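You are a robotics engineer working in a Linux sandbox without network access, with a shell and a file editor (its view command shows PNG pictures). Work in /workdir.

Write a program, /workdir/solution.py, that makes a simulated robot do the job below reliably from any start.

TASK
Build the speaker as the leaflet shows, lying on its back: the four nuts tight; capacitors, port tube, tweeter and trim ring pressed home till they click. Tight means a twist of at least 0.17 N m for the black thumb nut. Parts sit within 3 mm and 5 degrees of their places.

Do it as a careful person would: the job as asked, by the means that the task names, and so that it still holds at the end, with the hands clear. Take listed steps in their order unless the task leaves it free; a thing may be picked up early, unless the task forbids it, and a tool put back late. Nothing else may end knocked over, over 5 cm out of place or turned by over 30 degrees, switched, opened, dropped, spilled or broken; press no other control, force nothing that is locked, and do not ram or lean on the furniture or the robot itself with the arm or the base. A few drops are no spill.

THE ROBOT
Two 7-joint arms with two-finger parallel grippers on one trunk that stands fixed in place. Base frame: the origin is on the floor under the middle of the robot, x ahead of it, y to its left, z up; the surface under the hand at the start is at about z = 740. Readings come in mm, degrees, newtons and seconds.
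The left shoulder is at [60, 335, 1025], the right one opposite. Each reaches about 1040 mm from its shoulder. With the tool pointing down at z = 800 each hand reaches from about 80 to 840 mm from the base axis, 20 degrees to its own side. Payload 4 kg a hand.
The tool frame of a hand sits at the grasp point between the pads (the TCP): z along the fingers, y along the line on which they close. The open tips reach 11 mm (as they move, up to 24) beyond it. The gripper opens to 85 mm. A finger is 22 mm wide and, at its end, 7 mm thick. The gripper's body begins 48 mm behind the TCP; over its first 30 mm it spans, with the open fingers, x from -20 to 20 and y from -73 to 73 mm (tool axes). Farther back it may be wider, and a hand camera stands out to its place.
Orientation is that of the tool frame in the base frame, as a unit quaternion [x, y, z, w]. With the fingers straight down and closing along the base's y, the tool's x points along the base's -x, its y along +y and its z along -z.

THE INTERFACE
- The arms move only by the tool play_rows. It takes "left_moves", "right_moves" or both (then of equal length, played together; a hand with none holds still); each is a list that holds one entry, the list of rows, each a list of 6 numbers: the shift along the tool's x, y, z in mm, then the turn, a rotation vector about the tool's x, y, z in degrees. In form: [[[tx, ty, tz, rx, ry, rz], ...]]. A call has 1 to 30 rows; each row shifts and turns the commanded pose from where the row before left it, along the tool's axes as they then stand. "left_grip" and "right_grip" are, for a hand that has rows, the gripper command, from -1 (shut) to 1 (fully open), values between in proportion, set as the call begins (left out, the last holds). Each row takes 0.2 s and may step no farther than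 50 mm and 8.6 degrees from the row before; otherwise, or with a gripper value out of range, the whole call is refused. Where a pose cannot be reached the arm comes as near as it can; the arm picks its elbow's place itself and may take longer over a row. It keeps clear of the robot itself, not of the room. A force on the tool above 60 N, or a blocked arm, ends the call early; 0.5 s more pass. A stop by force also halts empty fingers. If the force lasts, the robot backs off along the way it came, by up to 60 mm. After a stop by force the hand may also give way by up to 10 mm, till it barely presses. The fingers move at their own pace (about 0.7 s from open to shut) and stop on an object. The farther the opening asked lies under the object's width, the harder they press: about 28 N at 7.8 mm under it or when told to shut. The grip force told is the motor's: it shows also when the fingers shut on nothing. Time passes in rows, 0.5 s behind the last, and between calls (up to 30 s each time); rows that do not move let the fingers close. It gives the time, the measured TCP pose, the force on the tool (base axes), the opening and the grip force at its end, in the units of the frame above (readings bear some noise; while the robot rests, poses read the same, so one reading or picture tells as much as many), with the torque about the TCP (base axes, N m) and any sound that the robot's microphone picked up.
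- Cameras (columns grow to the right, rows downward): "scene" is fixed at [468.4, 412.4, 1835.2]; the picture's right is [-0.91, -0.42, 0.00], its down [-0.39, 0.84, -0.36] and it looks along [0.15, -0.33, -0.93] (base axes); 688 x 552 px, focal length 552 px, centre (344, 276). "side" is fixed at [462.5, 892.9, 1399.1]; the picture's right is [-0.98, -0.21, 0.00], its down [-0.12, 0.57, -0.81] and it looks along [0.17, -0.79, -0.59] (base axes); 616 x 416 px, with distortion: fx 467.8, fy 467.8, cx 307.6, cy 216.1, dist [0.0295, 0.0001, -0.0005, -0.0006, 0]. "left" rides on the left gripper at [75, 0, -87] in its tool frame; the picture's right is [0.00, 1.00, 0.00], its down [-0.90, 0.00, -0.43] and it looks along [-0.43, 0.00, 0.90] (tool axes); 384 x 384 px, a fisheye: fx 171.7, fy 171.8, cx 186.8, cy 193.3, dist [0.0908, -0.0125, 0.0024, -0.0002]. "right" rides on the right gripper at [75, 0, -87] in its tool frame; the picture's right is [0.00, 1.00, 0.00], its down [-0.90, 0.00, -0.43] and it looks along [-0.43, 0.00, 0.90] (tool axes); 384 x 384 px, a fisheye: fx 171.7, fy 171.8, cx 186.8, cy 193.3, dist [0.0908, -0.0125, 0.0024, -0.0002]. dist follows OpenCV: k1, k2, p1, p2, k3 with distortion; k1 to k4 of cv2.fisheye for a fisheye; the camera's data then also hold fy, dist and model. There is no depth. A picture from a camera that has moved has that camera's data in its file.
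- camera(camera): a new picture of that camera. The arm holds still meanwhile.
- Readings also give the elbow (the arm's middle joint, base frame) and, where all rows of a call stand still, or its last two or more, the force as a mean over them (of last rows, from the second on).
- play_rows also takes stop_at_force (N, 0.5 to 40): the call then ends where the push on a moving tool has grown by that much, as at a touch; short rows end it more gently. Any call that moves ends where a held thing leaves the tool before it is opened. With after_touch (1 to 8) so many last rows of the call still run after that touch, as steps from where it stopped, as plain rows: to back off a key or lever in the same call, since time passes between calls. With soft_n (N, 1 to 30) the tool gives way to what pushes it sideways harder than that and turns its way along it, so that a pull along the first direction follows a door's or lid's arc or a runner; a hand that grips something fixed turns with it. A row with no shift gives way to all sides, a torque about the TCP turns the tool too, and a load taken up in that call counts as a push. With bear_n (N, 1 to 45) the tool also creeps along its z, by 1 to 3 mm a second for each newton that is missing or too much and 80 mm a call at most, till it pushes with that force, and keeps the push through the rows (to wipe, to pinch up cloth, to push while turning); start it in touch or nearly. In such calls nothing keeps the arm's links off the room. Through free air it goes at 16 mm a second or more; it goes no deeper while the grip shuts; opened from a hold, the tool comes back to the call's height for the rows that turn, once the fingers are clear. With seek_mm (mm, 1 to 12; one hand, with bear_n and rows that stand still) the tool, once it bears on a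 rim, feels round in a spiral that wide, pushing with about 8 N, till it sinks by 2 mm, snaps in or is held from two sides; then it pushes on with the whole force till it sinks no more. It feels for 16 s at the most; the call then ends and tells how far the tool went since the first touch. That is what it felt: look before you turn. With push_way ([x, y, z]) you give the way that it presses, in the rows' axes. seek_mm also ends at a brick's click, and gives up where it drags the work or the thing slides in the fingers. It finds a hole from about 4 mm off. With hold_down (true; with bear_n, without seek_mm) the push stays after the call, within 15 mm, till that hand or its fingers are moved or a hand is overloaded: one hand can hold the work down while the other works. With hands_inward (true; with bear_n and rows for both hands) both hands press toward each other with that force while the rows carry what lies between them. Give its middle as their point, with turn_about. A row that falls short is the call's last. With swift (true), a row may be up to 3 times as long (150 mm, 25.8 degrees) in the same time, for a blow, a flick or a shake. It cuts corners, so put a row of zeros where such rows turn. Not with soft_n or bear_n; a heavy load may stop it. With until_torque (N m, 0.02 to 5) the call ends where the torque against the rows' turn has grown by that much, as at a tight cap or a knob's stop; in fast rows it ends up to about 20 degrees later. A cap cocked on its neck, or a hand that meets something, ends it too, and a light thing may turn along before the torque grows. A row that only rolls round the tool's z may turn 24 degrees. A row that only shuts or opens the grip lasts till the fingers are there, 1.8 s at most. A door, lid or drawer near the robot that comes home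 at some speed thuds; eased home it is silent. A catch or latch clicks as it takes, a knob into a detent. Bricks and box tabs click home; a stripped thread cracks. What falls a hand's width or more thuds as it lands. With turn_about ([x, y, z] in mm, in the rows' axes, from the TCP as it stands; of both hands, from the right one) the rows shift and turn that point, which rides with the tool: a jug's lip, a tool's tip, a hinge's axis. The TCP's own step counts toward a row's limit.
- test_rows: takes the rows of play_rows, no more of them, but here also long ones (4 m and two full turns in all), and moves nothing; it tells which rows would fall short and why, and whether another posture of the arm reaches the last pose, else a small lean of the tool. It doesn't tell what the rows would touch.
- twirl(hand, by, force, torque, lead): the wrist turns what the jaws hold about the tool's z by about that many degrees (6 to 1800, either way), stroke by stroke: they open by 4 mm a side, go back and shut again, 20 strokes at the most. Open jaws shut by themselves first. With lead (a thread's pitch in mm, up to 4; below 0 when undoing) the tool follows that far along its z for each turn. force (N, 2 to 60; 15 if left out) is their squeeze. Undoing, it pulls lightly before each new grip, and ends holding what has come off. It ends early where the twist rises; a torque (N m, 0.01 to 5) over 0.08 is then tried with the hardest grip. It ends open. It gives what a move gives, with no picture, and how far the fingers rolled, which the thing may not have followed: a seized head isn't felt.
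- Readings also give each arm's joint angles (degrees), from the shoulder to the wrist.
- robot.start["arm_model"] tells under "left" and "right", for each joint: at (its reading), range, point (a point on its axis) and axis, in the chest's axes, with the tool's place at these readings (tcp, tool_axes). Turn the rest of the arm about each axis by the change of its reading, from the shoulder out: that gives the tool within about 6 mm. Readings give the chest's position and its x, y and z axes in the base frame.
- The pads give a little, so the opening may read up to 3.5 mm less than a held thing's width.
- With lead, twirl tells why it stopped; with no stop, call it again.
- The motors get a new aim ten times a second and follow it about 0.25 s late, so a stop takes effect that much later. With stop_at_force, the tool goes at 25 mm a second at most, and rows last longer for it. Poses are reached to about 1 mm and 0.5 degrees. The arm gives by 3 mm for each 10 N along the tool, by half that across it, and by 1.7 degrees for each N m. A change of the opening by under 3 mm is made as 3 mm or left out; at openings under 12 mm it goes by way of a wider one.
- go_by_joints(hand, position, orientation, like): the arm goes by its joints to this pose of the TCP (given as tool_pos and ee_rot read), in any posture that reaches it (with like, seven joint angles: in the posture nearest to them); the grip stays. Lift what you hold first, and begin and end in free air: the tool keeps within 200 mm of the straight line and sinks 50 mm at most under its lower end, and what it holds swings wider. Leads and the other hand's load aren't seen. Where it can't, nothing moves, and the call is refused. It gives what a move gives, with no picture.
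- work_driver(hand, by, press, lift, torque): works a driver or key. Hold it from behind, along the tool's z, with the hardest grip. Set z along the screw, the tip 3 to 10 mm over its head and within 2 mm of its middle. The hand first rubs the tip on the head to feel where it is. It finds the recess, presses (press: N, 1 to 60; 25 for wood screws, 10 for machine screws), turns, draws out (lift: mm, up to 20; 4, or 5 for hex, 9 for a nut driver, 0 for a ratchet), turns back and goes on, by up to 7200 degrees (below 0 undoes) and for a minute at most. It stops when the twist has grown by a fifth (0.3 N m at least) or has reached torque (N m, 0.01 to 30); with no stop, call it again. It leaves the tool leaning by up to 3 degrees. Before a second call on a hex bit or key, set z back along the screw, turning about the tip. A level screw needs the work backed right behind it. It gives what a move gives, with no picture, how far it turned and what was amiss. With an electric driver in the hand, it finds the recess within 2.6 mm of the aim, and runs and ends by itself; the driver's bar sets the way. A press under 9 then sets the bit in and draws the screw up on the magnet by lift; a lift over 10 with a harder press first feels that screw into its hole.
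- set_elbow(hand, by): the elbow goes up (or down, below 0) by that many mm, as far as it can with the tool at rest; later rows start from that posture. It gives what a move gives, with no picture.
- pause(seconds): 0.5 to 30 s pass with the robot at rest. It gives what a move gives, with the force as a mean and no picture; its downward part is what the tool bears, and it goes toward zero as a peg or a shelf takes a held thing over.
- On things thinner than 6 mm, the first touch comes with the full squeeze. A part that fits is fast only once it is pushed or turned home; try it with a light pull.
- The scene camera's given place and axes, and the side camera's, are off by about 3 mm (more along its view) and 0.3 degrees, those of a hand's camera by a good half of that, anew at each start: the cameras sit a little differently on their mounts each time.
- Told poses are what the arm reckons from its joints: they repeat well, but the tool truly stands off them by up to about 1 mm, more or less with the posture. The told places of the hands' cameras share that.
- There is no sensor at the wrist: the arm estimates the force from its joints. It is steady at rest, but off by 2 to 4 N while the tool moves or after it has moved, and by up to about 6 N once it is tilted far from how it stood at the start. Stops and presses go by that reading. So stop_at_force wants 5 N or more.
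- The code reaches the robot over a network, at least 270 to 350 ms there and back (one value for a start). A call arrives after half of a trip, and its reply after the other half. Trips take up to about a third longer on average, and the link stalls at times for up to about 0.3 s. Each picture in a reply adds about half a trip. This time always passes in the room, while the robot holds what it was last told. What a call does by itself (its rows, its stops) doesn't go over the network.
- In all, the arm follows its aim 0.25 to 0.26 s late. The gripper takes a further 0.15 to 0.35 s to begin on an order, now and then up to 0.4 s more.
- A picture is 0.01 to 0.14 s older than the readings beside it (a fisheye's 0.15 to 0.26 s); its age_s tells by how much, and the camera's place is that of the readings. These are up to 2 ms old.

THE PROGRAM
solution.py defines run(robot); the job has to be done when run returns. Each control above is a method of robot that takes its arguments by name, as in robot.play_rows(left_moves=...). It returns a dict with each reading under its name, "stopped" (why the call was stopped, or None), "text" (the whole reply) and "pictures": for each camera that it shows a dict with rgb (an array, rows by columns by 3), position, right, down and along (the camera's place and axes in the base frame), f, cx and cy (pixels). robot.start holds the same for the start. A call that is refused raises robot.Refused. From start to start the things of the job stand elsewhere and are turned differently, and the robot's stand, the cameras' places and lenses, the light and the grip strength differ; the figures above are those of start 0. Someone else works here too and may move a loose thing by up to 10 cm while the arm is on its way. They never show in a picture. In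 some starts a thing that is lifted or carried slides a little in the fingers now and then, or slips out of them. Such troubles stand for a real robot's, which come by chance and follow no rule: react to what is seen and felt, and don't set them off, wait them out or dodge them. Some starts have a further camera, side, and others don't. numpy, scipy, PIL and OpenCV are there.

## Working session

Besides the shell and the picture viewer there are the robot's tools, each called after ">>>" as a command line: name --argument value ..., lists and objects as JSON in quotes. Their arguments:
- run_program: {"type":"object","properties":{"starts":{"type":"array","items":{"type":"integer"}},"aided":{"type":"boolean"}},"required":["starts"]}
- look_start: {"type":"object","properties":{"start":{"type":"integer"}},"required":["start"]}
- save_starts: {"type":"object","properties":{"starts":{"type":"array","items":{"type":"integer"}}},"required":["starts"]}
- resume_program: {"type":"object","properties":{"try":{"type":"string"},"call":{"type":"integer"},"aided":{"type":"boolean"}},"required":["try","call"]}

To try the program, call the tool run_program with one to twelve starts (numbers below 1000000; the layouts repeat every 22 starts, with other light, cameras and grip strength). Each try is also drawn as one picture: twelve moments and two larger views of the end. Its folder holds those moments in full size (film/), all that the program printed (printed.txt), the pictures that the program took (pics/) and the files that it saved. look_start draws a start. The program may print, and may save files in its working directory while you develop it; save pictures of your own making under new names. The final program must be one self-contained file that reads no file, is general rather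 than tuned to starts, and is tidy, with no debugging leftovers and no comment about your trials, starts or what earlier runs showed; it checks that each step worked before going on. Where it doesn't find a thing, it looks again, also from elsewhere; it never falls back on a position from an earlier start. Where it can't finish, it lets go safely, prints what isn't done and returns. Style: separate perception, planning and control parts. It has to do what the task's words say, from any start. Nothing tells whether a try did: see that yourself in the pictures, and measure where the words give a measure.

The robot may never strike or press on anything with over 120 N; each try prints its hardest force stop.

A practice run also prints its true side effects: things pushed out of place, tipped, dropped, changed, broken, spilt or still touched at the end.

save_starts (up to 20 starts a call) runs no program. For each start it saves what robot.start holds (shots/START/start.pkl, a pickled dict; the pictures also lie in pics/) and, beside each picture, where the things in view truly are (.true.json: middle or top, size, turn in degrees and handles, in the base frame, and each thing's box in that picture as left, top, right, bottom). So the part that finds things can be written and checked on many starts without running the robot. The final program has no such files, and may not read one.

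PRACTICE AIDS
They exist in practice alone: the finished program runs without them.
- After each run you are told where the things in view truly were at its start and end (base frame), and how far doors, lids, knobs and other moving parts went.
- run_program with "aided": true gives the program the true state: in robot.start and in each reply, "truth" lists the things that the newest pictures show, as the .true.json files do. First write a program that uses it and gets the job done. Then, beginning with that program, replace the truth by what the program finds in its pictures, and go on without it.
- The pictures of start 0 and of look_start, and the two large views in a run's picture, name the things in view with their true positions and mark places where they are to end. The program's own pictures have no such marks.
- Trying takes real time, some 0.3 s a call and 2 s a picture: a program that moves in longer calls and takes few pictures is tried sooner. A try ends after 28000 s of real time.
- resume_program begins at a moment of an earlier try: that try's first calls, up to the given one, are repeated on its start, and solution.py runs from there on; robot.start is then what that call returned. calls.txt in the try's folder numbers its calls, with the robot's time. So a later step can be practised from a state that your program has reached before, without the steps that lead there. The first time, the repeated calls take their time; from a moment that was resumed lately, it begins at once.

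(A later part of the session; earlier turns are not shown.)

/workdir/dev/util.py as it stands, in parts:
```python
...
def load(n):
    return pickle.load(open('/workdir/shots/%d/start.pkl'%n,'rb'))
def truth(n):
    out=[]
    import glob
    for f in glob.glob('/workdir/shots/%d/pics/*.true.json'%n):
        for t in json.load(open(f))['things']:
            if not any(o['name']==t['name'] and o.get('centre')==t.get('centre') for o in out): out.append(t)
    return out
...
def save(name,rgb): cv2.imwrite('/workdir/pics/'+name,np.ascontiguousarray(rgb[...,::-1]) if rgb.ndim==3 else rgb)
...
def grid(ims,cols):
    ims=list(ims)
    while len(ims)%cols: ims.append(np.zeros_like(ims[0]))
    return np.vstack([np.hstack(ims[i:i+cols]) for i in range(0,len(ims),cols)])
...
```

>>> run_program --starts '[1,2,3,4,5,6,9,14]' --aided true

```text
start 1: the program ran to its end; ended at 126 s after 68 calls; force stops 0; side effects: none; picture: runs/011_start1/film.png
truly, at the start (base frame, mm): speaker cabinet middle [655.0, 32.0, 787.0], turned -97.0 degrees; crossover board middle [672.0, -181.0, 750.0], turned -80.0 degrees; copper coil middle [664.0, -307.0, 748.0], turned -65.0 degrees; damping pad middle [595.0, -160.0, 752.0], turned -87.0 degrees; damping pad middle [595.0, -270.0, 752.0], turned -95.0 degrees; cross brace middle [609.0, -410.0, 755.0], turned -98.0 degrees; dowel middle [539.0, -148.0, 759.0], turned -92.0 degrees; dowel middle [537.0, -188.0, 759.0], turned -92.0 degrees; dowel middle [536.0, -228.0, 759.0], turned -92.0 degrees; dowel middle [534.0, -268.0, 759.0], turned -92.0 degrees; speaker baffle middle [654.0, 382.0, 760.0], turned -89.0 degrees; woofer middle [861.0, 261.0, 773.0], turned -61.0 degrees; yellow capacitor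 middle [594.0, -337.0, 752.0], turned -68.0 degrees; yellow capacitor middle [718.0, -297.0, 752.0], turned -71.0 degrees; black thumb nut middle [541.0, 493.0, 747.0], turned -68.0 degrees; black thumb nut middle [539.0, 377.0, 747.0], turned -103.0 degrees
truly, at the end (base frame, mm): speaker cabinet middle [655.0, 32.0, 787.0], turned -97.0 degrees; crossover board middle [672.0, -181.0, 750.0], turned -80.0 degrees; copper coil middle [664.0, -307.0, 748.0], turned -65.0 degrees; damping pad middle [595.0, -160.0, 752.0], turned -87.0 degrees; damping pad middle [595.0, -270.0, 752.0], turned -95.0 degrees; cross brace middle [609.0, -410.0, 755.0], turned -98.0 degrees; dowel middle [539.0, -148.0, 759.0], turned -92.0 degrees; dowel middle [537.0, -188.0, 759.0], turned -92.0 degrees; dowel middle [536.0, -228.0, 759.0], turned -92.0 degrees; dowel middle [534.0, -268.0, 759.0], turned -92.0 degrees; speaker baffle middle [654.0, 382.0, 760.0], turned -89.0 degrees; woofer middle [861.0, 261.0, 773.0], turned -61.0 degrees; yellow capacitor middle [594.0, -337.0, 752.0], turned -68.0 degrees; yellow capacitor middle [718.0, -297.0, 752.0], turned -71.0 degrees; black thumb nut middle [541.0, 493.0, 747.0], turned -68.0 degrees; black thumb nut middle [539.0, 377.0, 747.0], turned -103.0 degrees
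begin 1798108035.6379635 [{'name': 'speaker cabinet', 'centre': [655.0, 32.0, 787.0], 'size': [260.0, 160.0, 95.0], 'yaw': -97.0, 'tilt': 0, 'foot_top_z': [740.0, 835.0]}, {'name': 'crossover board', 'centre': [672.0, -181.0,
['speaker cabinet', 'crossover board', 'copper coil', 'damping pad', 'damping pad', 'cross brace', 'dowel', 'dowel', 'dowel', 'dowel', 'speaker baffle', 'woofer', 'yellow capacitor', 'yellow capacitor', 'black thumb nut', 'black thumb nut']
end 1798108161.6360931 125.99812984466553

start 2: the program ran to its end; ended at 132 s after 68 calls; force stops 0; side effects: none; picture: runs/011_start2/film.png
truly, at the start (base frame, mm): speaker cabinet middle [596.0, 74.0, 787.0], turned -86.0 degrees; crossover board middle [685.0, -168.0, 750.0], turned -87.0 degrees; copper coil middle [691.0, -260.0, 748.0], turned -65.0 degrees; damping pad middle [604.0, -127.0, 752.0], turned -87.0 degrees; damping pad middle [596.0, -293.0, 752.0], turned -87.0 degrees; cross brace middle [604.0, -380.0, 755.0], turned -102.0 degrees; dowel middle [543.0, -181.0, 759.0], turned -89.0 degrees; dowel middle [543.0, -221.0, 759.0], turned -89.0 degrees; dowel middle [544.0, -261.0, 759.0], turned -89.0 degrees; dowel middle [544.0, -301.0, 759.0], turned -89.0 degrees; speaker baffle middle [646.0, 391.0, 760.0], turned -87.0 degrees; woofer middle [778.0, 141.0, 773.0], turned -109.0 degrees; yellow capacitor middle [666.0, -308.0, 752.0], turned -72.0 degrees; yellow capacitor middle [756.0, -288.0, 752.0], turned -60.0 degrees; black thumb nut middle [526.0, 437.0, 747.0], turned -79.0 degrees; black thumb nut middle [531.0, 366.0, 747.0], turned -86.0 degrees
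truly, at the end (base frame, mm): speaker cabinet middle [596.0, 74.0, 787.0], turned -86.0 degrees; crossover board middle [685.0, -168.0, 750.0], turned -87.0 degrees; copper coil middle [691.0, -260.0, 748.0], turned -65.0 degrees; damping pad middle [604.0, -127.0, 752.0], turned -87.0 degrees; damping pad middle [596.0, -293.0, 752.0], turned -87.0 degrees; cross brace middle [604.0, -380.0, 755.0], turned -102.0 degrees; dowel middle [543.0, -181.0, 759.0], turned -89.0 degrees; dowel middle [543.0, -221.0, 759.0], turned -89.0 degrees; dowel middle [544.0, -261.0, 759.0], turned -89.0 degrees; dowel middle [544.0, -301.0, 759.0], turned -89.0 degrees; speaker baffle middle [646.0, 391.0, 760.0], turned -87.0 degrees; woofer middle [778.0, 141.0, 773.0], turned -109.0 degrees; yellow capacitor middle [666.0, -308.0, 752.0], turned -72.0 degrees; yellow capacitor middle [756.0, -288.0, 752.0], turned -60.0 degrees; black thumb nut middle [526.0, 437.0, 747.0], turned -79.0 degrees; black thumb nut middle [531.0, 366.0, 747.0], turned -86.0 degrees
begin 1798107993.519641 [{'name': 'speaker cabinet', 'centre': [596.0, 74.0, 787.0], 'size': [260.0, 160.0, 95.0], 'yaw': -86.0, 'tilt': 0, 'foot_top_z': [740.0, 835.0]}, {'name': 'crossover board', 'centre': [685.0, -168.0,
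['speaker cabinet', 'crossover board', 'copper coil', 'damping pad', 'damping pad', 'cross brace', 'dowel', 'dowel', 'dowel', 'dowel', 'speaker baffle', 'woofer', 'yellow capacitor', 'yellow capacitor', 'black thumb nut', 'black thumb nut']
end 1798108138.9211123 145.40147185325623

start 3: the program ran to its end; ended at 130 s after 68 calls; force stops 0; side effects: none; picture: runs/011_start3/film.png
truly, at the start (base frame, mm): speaker cabinet middle [638.0, 67.0, 787.0], turned -91.0 degrees; crossover board middle [673.0, -153.0, 750.0], turned -85.0 degrees; copper coil middle [647.0, -281.0, 748.0], turned -93.0 degrees; damping pad middle [587.0, -138.0, 752.0], turned -80.0 degrees; damping pad middle [585.0, -265.0, 752.0], turned -83.0 degrees; cross brace middle [615.0, -375.0, 755.0], turned -121.0 degrees; dowel middle [523.0, -136.0, 759.0], turned -89.0 degrees; dowel middle [524.0, -176.0, 759.0], turned -89.0 degrees; dowel middle [524.0, -216.0, 759.0], turned -89.0 degrees; dowel middle [525.0, -256.0, 759.0], turned -89.0 degrees; speaker baffle middle [639.0, 353.0, 760.0], turned -91.0 degrees; woofer middle [860.0, 271.0, 773.0], turned -123.0 degrees; yellow capacitor middle [695.0, -250.0, 752.0], turned -123.0 degrees; yellow capacitor middle [770.0, -303.0, 752.0], turned -71.0 degrees; black thumb nut middle [526.0, 440.0, 747.0], turned -90.0 degrees; black thumb nut middle [522.0, 399.0, 747.0], turned -85.0 degrees
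truly, at the end (base frame, mm): speaker cabinet middle [638.0, 67.0, 787.0], turned -91.0 degrees; crossover board middle [673.0, -153.0, 750.0], turned -85.0 degrees; copper coil middle [647.0, -281.0, 748.0], turned -93.0 degrees; damping pad middle [587.0, -138.0, 752.0], turned -80.0 degrees; damping pad middle [585.0, -265.0, 752.0], turned -83.0 degrees; cross brace middle [615.0, -375.0, 755.0], turned -121.0 degrees; dowel middle [523.0, -136.0, 759.0], turned -89.0 degrees; dowel middle [524.0, -176.0, 759.0], turned -89.0 degrees; dowel middle [524.0, -216.0, 759.0], turned -89.0 degrees; dowel middle [525.0, -256.0, 759.0], turned -89.0 degrees; speaker baffle middle [639.0, 353.0, 760.0], turned -91.0 degrees; woofer middle [860.0, 271.0, 773.0], turned -123.0 degrees; yellow capacitor middle [695.0, -250.0, 752.0], turned -123.0 degrees; yellow capacitor middle [770.0, -303.0, 752.0], turned -71.0 degrees; black thumb nut middle [526.0, 440.0, 747.0], turned -90.0 degrees; black thumb nut middle [522.0, 399.0, 747.0], turned -85.0 degrees
begin 1798108033.7863936 [{'name': 'speaker cabinet', 'centre': [638.0, 67.0, 787.0], 'size': [260.0, 160.0, 95.0], 'yaw': -91.0, 'tilt': 0, 'foot_top_z': [740.0, 835.0]}, {'name': 'crossover board', 'centre': [673.0, -153.0,
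['speaker cabinet', 'crossover board', 'copper coil', 'damping pad', 'damping pad', 'cross brace', 'dowel', 'dowel', 'dowel', 'dowel', 'speaker baffle', 'woofer', 'yellow capacitor', 'yellow capacitor', 'black thumb nut', 'black thumb nut']
end 1798108164.0693614 130.282968044281

start 4: the program ran to its end; ended at 129 s after 68 calls; force stops 0; side effects: none; picture: runs/011_start4/film.png
truly, at the start (base frame, mm): speaker cabinet middle [656.0, 53.0, 787.0], turned -96.0 degrees; crossover board middle [702.0, -160.0, 750.0], turned -99.0 degrees; copper coil middle [654.0, -288.0, 748.0], turned -113.0 degrees; damping pad middle [611.0, -146.0, 752.0], turned -72.0 degrees; damping pad middle [595.0, -270.0, 752.0], turned -92.0 degrees; cross brace middle [575.0, -358.0, 755.0], turned -84.0 degrees; dowel middle [540.0, -224.0, 759.0], turned -92.0 degrees; dowel middle [539.0, -264.0, 759.0], turned -92.0 degrees; speaker baffle middle [646.0, 338.0, 760.0], turned -91.0 degrees; woofer middle [843.0, 271.0, 773.0], turned -96.0 degrees; yellow capacitor middle [782.0, -225.0, 752.0], turned -66.0 degrees; yellow capacitor middle [783.0, -307.0, 752.0], turned -75.0 degrees; black thumb nut middle [531.0, 451.0, 747.0], turned -106.0 degrees; black thumb nut middle [521.0, 383.0, 747.0], turned -86.0 degrees; black thumb nut middle [536.0, 317.0, 747.0], turned -101.0 degrees; black thumb nut middle [529.0, 221.0, 747.0], turned -82.0 degrees
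truly, at the end (base frame, mm): speaker cabinet middle [656.0, 53.0, 787.0], turned -96.0 degrees; crossover board middle [702.0, -160.0, 750.0], turned -99.0 degrees; copper coil middle [654.0, -288.0, 748.0], turned -113.0 degrees; damping pad middle [611.0, -146.0, 752.0], turned -72.0 degrees; damping pad middle [595.0, -270.0, 752.0], turned -92.0 degrees; cross brace middle [575.0, -358.0, 755.0], turned -84.0 degrees; dowel middle [543.0, -144.0, 759.0], turned -92.0 degrees; dowel middle [541.0, -184.0, 759.0], turned -92.0 degrees; dowel middle [540.0, -224.0, 759.0], turned -92.0 degrees; dowel middle [539.0, -264.0, 759.0], turned -92.0 degrees; speaker baffle middle [646.0, 338.0, 760.0], turned -91.0 degrees; woofer middle [843.0, 271.0, 773.0], turned -96.0 degrees; yellow capacitor middle [782.0, -225.0, 752.0], turned -66.0 degrees; yellow capacitor middle [783.0, -307.0, 752.0], turned -75.0 degrees; black thumb nut middle [531.0, 451.0, 747.0], turned -106.0 degrees; black thumb nut middle [521.0, 383.0, 747.0], turned -86.0 degrees
begin 1798107993.3359199 [{'name': 'speaker cabinet', 'centre': [656.0, 53.0, 787.0], 'size': [260.0, 160.0, 95.0], 'yaw': -96.0, 'tilt': 0, 'foot_top_z': [740.0, 835.0]}, {'name': 'crossover board', 'centre': [702.0, -160.0,
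['speaker cabinet', 'crossover board', 'copper coil', 'damping pad', 'damping pad', 'cross brace', 'dowel', 'dowel', 'speaker baffle', 'woofer', 'yellow capacitor', 'yellow capacitor', 'black thumb nut', 'black thumb nut', 'black thumb nut', 'black thumb nut', 'dowel', 'dowel']
end 1798108141.4020252 148.06610560417175

start 5: the program ran to its end; ended at 124 s after 68 calls; force stops 0; side effects: none; picture: runs/011_start5/film.png
truly, at the start (base frame, mm): speaker cabinet middle [652.0, 69.0, 787.0], turned -93.0 degrees; crossover board middle [691.0, -167.0, 750.0], turned -86.0 degrees; copper coil middle [660.0, -271.0, 748.0], turned -79.0 degrees; damping pad middle [600.0, -147.0, 752.0], turned -85.0 degrees; damping pad middle [597.0, -275.0, 752.0], turned -89.0 degrees; cross brace middle [570.0, -391.0, 755.0], turned -86.0 degrees; dowel middle [527.0, -147.0, 759.0], turned -85.0 degrees; dowel middle [530.0, -187.0, 759.0], turned -85.0 degrees; dowel middle [534.0, -227.0, 759.0], turned -85.0 degrees; dowel middle [537.0, -267.0, 759.0], turned -85.0 degrees; speaker baffle middle [651.0, 368.0, 760.0], turned -92.0 degrees; woofer middle [818.0, 208.0, 773.0], turned -104.0 degrees; yellow capacitor middle [621.0, -351.0, 752.0], turned -123.0 degrees; yellow capacitor middle [810.0, -288.0, 752.0], turned -64.0 degrees; black thumb nut middle [527.0, 446.0, 747.0], turned -83.0 degrees; black thumb nut middle [523.0, 395.0, 747.0], turned -91.0 degrees
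truly, at the end (base frame, mm): speaker cabinet middle [652.0, 69.0, 787.0], turned -93.0 degrees; crossover board middle [691.0, -167.0, 750.0], turned -86.0 degrees; copper coil middle [660.0, -271.0, 748.0], turned -79.0 degrees; damping pad middle [600.0, -147.0, 752.0], turned -85.0 degrees; damping pad middle [597.0, -275.0, 752.0], turned -89.0 degrees; cross brace middle [570.0, -391.0, 755.0], turned -86.0 degrees; dowel middle [527.0, -147.0, 759.0], turned -85.0 degrees; dowel middle [530.0, -187.0, 759.0], turned -85.0 degrees; dowel middle [534.0, -227.0, 759.0], turned -85.0 degrees; dowel middle [537.0, -267.0, 759.0], turned -85.0 degrees; speaker baffle middle [651.0, 368.0, 760.0], turned -92.0 degrees; woofer middle [818.0, 208.0, 773.0], turned -104.0 degrees; yellow capacitor middle [621.0, -351.0, 752.0], turned -123.0 degrees; yellow capacitor middle [810.0, -288.0, 752.0], turned -64.0 degrees; black thumb nut middle [527.0, 446.0, 747.0], turned -83.0 degrees; black thumb nut middle [523.0, 395.0, 747.0], turned -91.0 degrees
begin 1798107993.3272848 [{'name': 'speaker cabinet', 'centre': [652.0, 69.0, 787.0], 'size': [260.0, 160.0, 95.0], 'yaw': -93.0, 'tilt': 0, 'foot_top_z': [740.0, 835.0]}, {'name': 'crossover board', 'centre': [691.0, -167.0,
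['speaker cabinet', 'crossover board', 'copper coil', 'damping pad', 'damping pad', 'cross brace', 'dowel', 'dowel', 'dowel', 'dowel', 'speaker baffle', 'woofer', 'yellow capacitor', 'yellow capacitor', 'black thumb nut', 'black thumb nut']
end 1798108136.4069166 143.0796320438385

start 6: the program ran to its end; ended at 127 s after 68 calls; force stops 0; side effects: none; picture: runs/011_start6/film.png
truly, at the start (base frame, mm): speaker cabinet middle [645.0, 46.0, 787.0], turned -103.0 degrees; crossover board middle [667.0, -169.0, 750.0], turned -94.0 degrees; copper coil middle [648.0, -288.0, 748.0], turned -103.0 degrees; damping pad middle [595.0, -160.0, 752.0], turned -87.0 degrees; damping pad middle [595.0, -270.0, 752.0], turned -92.0 degrees; cross brace middle [649.0, -412.0, 755.0], turned -106.0 degrees; dowel middle [545.0, -201.0, 759.0], turned -90.0 degrees; dowel middle [544.0, -281.0, 759.0], turned -90.0 degrees; dowel middle [544.0, -321.0, 759.0], turned -90.0 degrees; speaker baffle middle [641.0, 346.0, 760.0], turned -91.0 degrees; woofer middle [821.0, 184.0, 773.0], turned -88.0 degrees; yellow capacitor middle [770.0, -335.0, 752.0], turned -98.0 degrees; yellow capacitor middle [668.0, -334.0, 752.0], turned -82.0 degrees; black thumb nut middle [523.0, 470.0, 747.0], turned -91.0 degrees; black thumb nut middle [525.0, 377.0, 747.0], turned -88.0 degrees; black thumb nut middle [523.0, 309.0, 747.0], turned -88.0 degrees
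truly, at the end (base frame, mm): speaker cabinet middle [645.0, 46.0, 787.0], turned -103.0 degrees; crossover board middle [667.0, -169.0, 750.0], turned -94.0 degrees; copper coil middle [648.0, -288.0, 748.0], turned -103.0 degrees; damping pad middle [595.0, -160.0, 752.0], turned -87.0 degrees; damping pad middle [595.0, -270.0, 752.0], turned -92.0 degrees; cross brace middle [649.0, -412.0, 755.0], turned -106.0 degrees; dowel middle [545.0, -201.0, 759.0], turned -90.0 degrees; dowel middle [544.0, -241.0, 759.0], turned -90.0 degrees; dowel middle [544.0, -281.0, 759.0], turned -90.0 degrees; dowel middle [544.0, -321.0, 759.0], turned -90.0 degrees; speaker baffle middle [641.0, 346.0, 760.0], turned -91.0 degrees; woofer middle [821.0, 184.0, 773.0], turned -88.0 degrees; yellow capacitor middle [770.0, -335.0, 752.0], turned -98.0 degrees; yellow capacitor middle [668.0, -334.0, 752.0], turned -82.0 degrees; black thumb nut middle [523.0, 470.0, 747.0], turned -91.0 degrees; black thumb nut middle [525.0, 377.0, 747.0], turned -88.0 degrees
begin 1798107993.3821967 [{'name': 'speaker cabinet', 'centre': [645.0, 46.0, 787.0], 'size': [260.0, 160.0, 95.0], 'yaw': -103.0, 'tilt': 0, 'foot_top_z': [740.0, 835.0]}, {'name': 'crossover board', 'centre': [667.0, -169.0
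['speaker cabinet', 'crossover board', 'copper coil', 'damping pad', 'damping pad', 'cross brace', 'dowel', 'dowel', 'dowel', 'speaker baffle', 'woofer', 'yellow capacitor', 'yellow capacitor', 'black thumb nut', 'black thumb nut', 'black thumb nut', 'dowel']
end 1798108136.1938524 142.81165599822998

start 9: the program ran to its end; ended at 134 s after 76 calls; force stops 0; side effects: none; picture: runs/011_start9/film.png
truly, at the start (base frame, mm): speaker cabinet middle [658.0, 47.0, 787.0], turned -84.0 degrees; crossover board middle [667.0, -157.0, 750.0], turned -92.0 degrees; copper coil middle [678.0, -269.0, 748.0], turned -104.0 degrees; damping pad middle [593.0, -144.0, 752.0], turned -85.0 degrees; damping pad middle [612.0, -289.0, 752.0], turned -87.0 degrees; cross brace middle [582.0, -409.0, 755.0], turned -71.0 degrees; dowel middle [538.0, -155.0, 759.0], turned -92.0 degrees; dowel middle [536.0, -195.0, 759.0], turned -92.0 degrees; dowel middle [535.0, -235.0, 759.0], turned -92.0 degrees; dowel middle [533.0, -275.0, 759.0], turned -92.0 degrees; speaker baffle middle [660.0, 349.0, 760.0], turned -86.0 degrees; woofer middle [841.0, 237.0, 773.0], turned -99.0 degrees; yellow capacitor middle [767.0, -253.0, 752.0], turned -114.0 degrees; yellow capacitor middle [703.0, -333.0, 752.0], turned -117.0 degrees; black thumb nut middle [542.0, 432.0, 747.0], turned -90.0 degrees; black thumb nut middle [536.0, 380.0, 747.0], turned -86.0 degrees
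truly, at the end (base frame, mm): speaker cabinet middle [658.0, 47.0, 787.0], turned -84.0 degrees; crossover board middle [667.0, -157.0, 750.0], turned -92.0 degrees; copper coil middle [678.0, -269.0, 748.0], turned -104.0 degrees; damping pad middle [593.0, -144.0, 752.0], turned -85.0 degrees; damping pad middle [612.0, -289.0, 752.0], turned -87.0 degrees; cross brace middle [582.0, -409.0, 755.0], turned -71.0 degrees; dowel middle [538.0, -155.0, 759.0], turned -92.0 degrees; dowel middle [536.0, -195.0, 759.0], turned -92.0 degrees; dowel middle [535.0, -235.0, 759.0], turned -92.0 degrees; dowel middle [533.0, -275.0, 759.0], turned -92.0 degrees; speaker baffle middle [660.0, 349.0, 760.0], turned -86.0 degrees; woofer middle [841.0, 237.0, 773.0], turned -99.0 degrees; yellow capacitor middle [767.0, -253.0, 752.0], turned -114.0 degrees; yellow capacitor middle [703.0, -333.0, 752.0], turned -117.0 degrees; black thumb nut middle [542.0, 432.0, 747.0], turned -90.0 degrees; black thumb nut middle [536.0, 380.0, 747.0], turned -86.0 degrees
begin 1798108034.6482172 [{'name': 'speaker cabinet', 'centre': [658.0, 47.0, 787.0], 'size': [260.0, 160.0, 95.0], 'yaw': -84.0, 'tilt': 0, 'foot_top_z': [740.0, 835.0]}, {'name': 'crossover board', 'centre': [667.0, -157.0,
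['speaker cabinet', 'crossover board', 'copper coil', 'damping pad', 'damping pad', 'cross brace', 'dowel', 'dowel', 'dowel', 'dowel', 'speaker baffle', 'woofer', 'yellow capacitor', 'yellow capacitor', 'black thumb nut', 'black thumb nut', 'black thumb nut', 'black thumb nut', 'trim ring', 'tweeter']
end 1798108165.593975 130.94575810432434

start 14: the program ran to its end; ended at 127 s after 68 calls; force stops 0; side effects: none; picture: runs/011_start14/film.png
truly, at the start (base frame, mm): speaker cabinet middle [644.0, 65.0, 787.0], turned -83.0 degrees; crossover board middle [684.0, -160.0, 750.0], turned -76.0 degrees; copper coil middle [669.0, -296.0, 748.0], turned -69.0 degrees; damping pad middle [596.0, -156.0, 752.0], turned -91.0 degrees; damping pad middle [594.0, -268.0, 752.0], turned -87.0 degrees; cross brace middle [591.0, -357.0, 755.0], turned -107.0 degrees; dowel middle [530.0, -155.0, 759.0], turned -90.0 degrees; dowel middle [530.0, -195.0, 759.0], turned -90.0 degrees; dowel middle [530.0, -235.0, 759.0], turned -90.0 degrees; dowel middle [530.0, -275.0, 759.0], turned -90.0 degrees; speaker baffle middle [650.0, 354.0, 760.0], turned -88.0 degrees; woofer middle [827.0, 225.0, 773.0], turned -117.0 degrees; yellow capacitor middle [762.0, -285.0, 752.0], turned -104.0 degrees; yellow capacitor middle [712.0, -395.0, 752.0], turned -91.0 degrees; black thumb nut middle [522.0, 427.0, 747.0], turned -103.0 degrees; black thumb nut middle [524.0, 371.0, 747.0], turned -86.0 degrees
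truly, at the end (base frame, mm): speaker cabinet middle [644.0, 65.0, 787.0], turned -83.0 degrees; crossover board middle [684.0, -160.0, 750.0], turned -76.0 degrees; copper coil middle [669.0, -296.0, 748.0], turned -69.0 degrees; damping pad middle [596.0, -156.0, 752.0], turned -91.0 degrees; damping pad middle [594.0, -268.0, 752.0], turned -87.0 degrees; cross brace middle [591.0, -357.0, 755.0], turned -107.0 degrees; dowel middle [530.0, -155.0, 759.0], turned -90.0 degrees; dowel middle [530.0, -195.0, 759.0], turned -90.0 degrees; dowel middle [530.0, -235.0, 759.0], turned -90.0 degrees; dowel middle [530.0, -275.0, 759.0], turned -90.0 degrees; speaker baffle middle [650.0, 354.0, 760.0], turned -88.0 degrees; woofer middle [827.0, 225.0, 773.0], turned -117.0 degrees; yellow capacitor middle [762.0, -285.0, 752.0], turned -104.0 degrees; yellow capacitor middle [712.0, -395.0, 752.0], turned -91.0 degrees; black thumb nut middle [522.0, 427.0, 747.0], turned -103.0 degrees; black thumb nut middle [524.0, 371.0, 747.0], turned -86.0 degrees
begin 1798108035.3770876 [{'name': 'speaker cabinet', 'centre': [644.0, 65.0, 787.0], 'size': [260.0, 160.0, 95.0], 'yaw': -83.0, 'tilt': 0, 'foot_top_z': [740.0, 835.0]}, {'name': 'crossover board', 'centre': [684.0, -160.0,
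['speaker cabinet', 'crossover board', 'copper coil', 'damping pad', 'damping pad', 'cross brace', 'dowel', 'dowel', 'dowel', 'dowel', 'speaker baffle', 'woofer', 'yellow capacitor', 'yellow capacitor', 'black thumb nut', 'black thumb nut']
end 1798108163.0551465 127.67805910110474
```

```bash
cd /workdir; grep -h -E '^(begin|end)' runs/01[1-9]*/printed.txt | cut -c1-60
```

```text
begin 1798108035.6379635 [{'name': 'speaker cabinet', 'centr
end 1798108161.6360931 125.99812984466553
begin 1798108035.3770876 [{'name': 'speaker cabinet', 'centr
end 1798108163.0551465 127.67805910110474
begin 1798107993.519641 [{'name': 'speaker cabinet', 'centre
end 1798108138.9211123 145.40147185325623
begin 1798108033.7863936 [{'name': 'speaker cabinet', 'centr
end 1798108164.0693614 130.282968044281
begin 1798107993.3359199 [{'name': 'speaker cabinet', 'centr
end 1798108141.4020252 148.06610560417175
begin 1798107993.3272848 [{'name': 'speaker cabinet', 'centr
end 1798108136.4069166 143.0796320438385
begin 1798107993.3821967 [{'name': 'speaker cabinet', 'centr
end 1798108136.1938524 142.81165599822998
begin 1798108034.6482172 [{'name': 'speaker cabinet', 'centr
end 1798108165.593975 130.94575810432434
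```

```bash
cd /workdir/dev; cat > v1.py <<'E'
from util import *
ims=[]
for n in (1,2,3,4,5,6,9,14):
    L=pickle.load(open('../runs/011_start%d/log.pkl'%n,'rb'))
    if n==9: print([(i,l[0][0],l[1]) for i,l in enumerate(L)]);print({k:v for k,v in L[1][2].items() if k!='rgb'})
    ims+=[L[3][2]['rgb'][:290],L[4][2]['rgb'][:290]]
save('a.png',grid(ims,4))
print(pickle.load(open('../runs/011_start9/truth.pkl','rb'))[-3:])
E
python3 v1.py
```

```text
[(0, 's', 'scene'), (1, 'l', 'survey'), (2, 'r', 'survey'), (3, 'l', 'survey'), (4, 'r', 'survey'), (5, 'l', 'calib'), (6, 'l', 'calib'), (7, 'l', 'calib'), (8, 'l', 'calib'), (9, 'r', 'calib'), (10, 'r', 'calib'), (11, 'r', 'calib'), (12, 'r', 'calib'), (13, 'l', 'speaker baffle'), (14, 'l', 'woofer'), (15, 'l', 'black thumb nut'), (16, 'l', 'tweeter'), (17, 'r', 'crossover board'), (18, 'r', 'copper coil'), (19, 'r', 'damping pad'), (20, 'r', 'cross brace'), (21, 'r', 'dowel'), (22, 'r', 'yellow capacitor'), (23, 'r', 'trim ring')]
{'position': array([ 689.3,  345.3, 1068.1]), 'right': array([-1.    ,  0.0021,  0.0016]), 'down': array([0.0025, 0.9036, 0.4284]), 'along': array([-6.000e-04,  4.284e-01, -9.036e-01]), 'f': 171.7, 'cx': 186.8, 'cy': 193.3, 'fy': 171.8, 'dist': array([ 0.0908, -0.0125,  0.0024, -0.0002]), 'model': 'fisheye', 'age_s': 0.214}
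[{'name': 'black thumb nut', 'centre': [523.0, 193.0, 747.0], 'size': [23.0, 23.0, 14.0], 'yaw': -83.0, 'tilt': 0, 'foot_top_z': [740.0, 754.0]}, {'name': 'trim ring', 'centre': [865.0, -93.0, 746.0], 'size': [118.0, 118.0, 12.0], 'yaw': -55.0, 'tilt': 0, 'foot_top_z': [740.0, 752.0]}, {'name': 'tweeter', 'centre': [798.0, 470.0, 759.0], 'size': [52.0, 52.0, 39.0], 'yaw': -87.0, 'tilt': 0, 'foot_top_z': [740.0, 779.0]}]
```

View /workdir/pics/a.png

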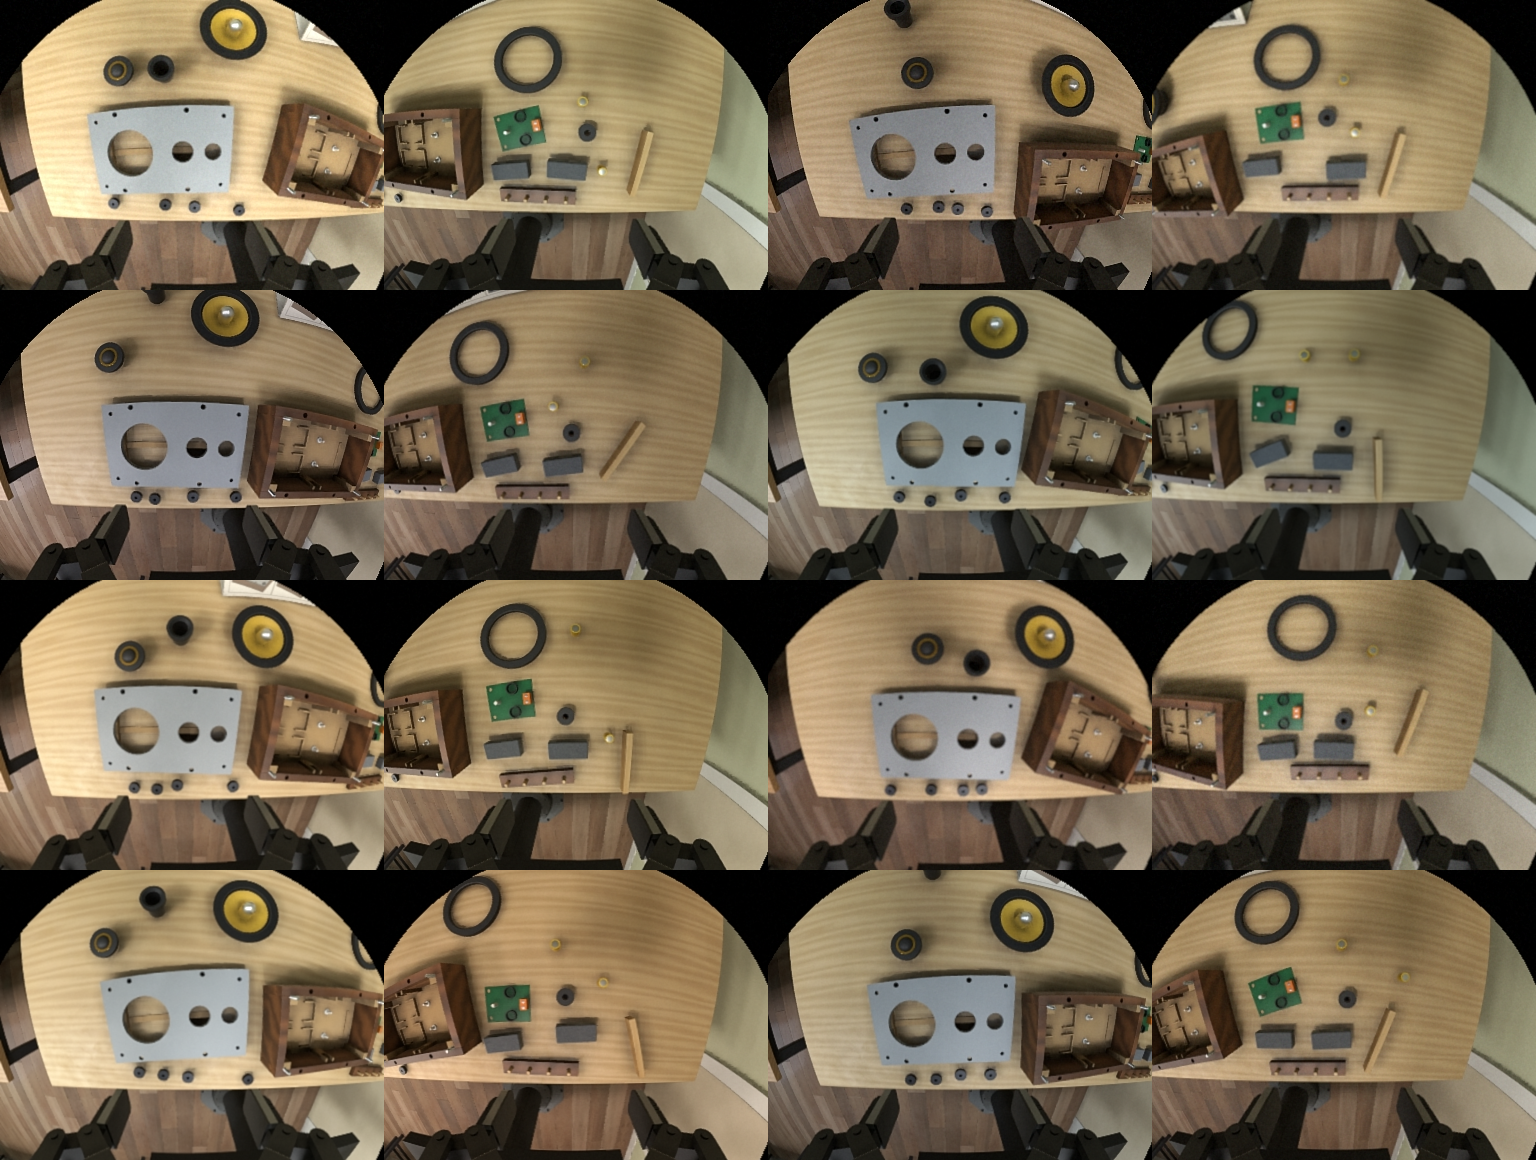

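```bash
cd /workdir/dev; cat > v1.py <<'E'
from util import *
ims=[]
for n in (2,4,6,9):
    L=pickle.load(open('../runs/011_start%d/log.pkl'%n,'rb'))
    for nm in ('board','coil','pad','brace','dowel','capac','nut'):
        l=[l for l in L if nm in l[1]][0]
        ims.append(cv2.resize(l[2]['rgb'][100:240,130:245],None,fx=2,fy=2,interpolation=cv2.INTER_CUBIC))
save('a.png',grid(ims,7))
ims=[]
for n in (2,4,9):
    L=pickle.load(open('../runs/011_start%d/log.pkl'%n,'rb'))
    ims+=[L[i][2]['rgb'] for i in (5,6,10,12)]
save('b.png',grid(ims,4))
E
python3 v1.py
```

```text
(no output)
```

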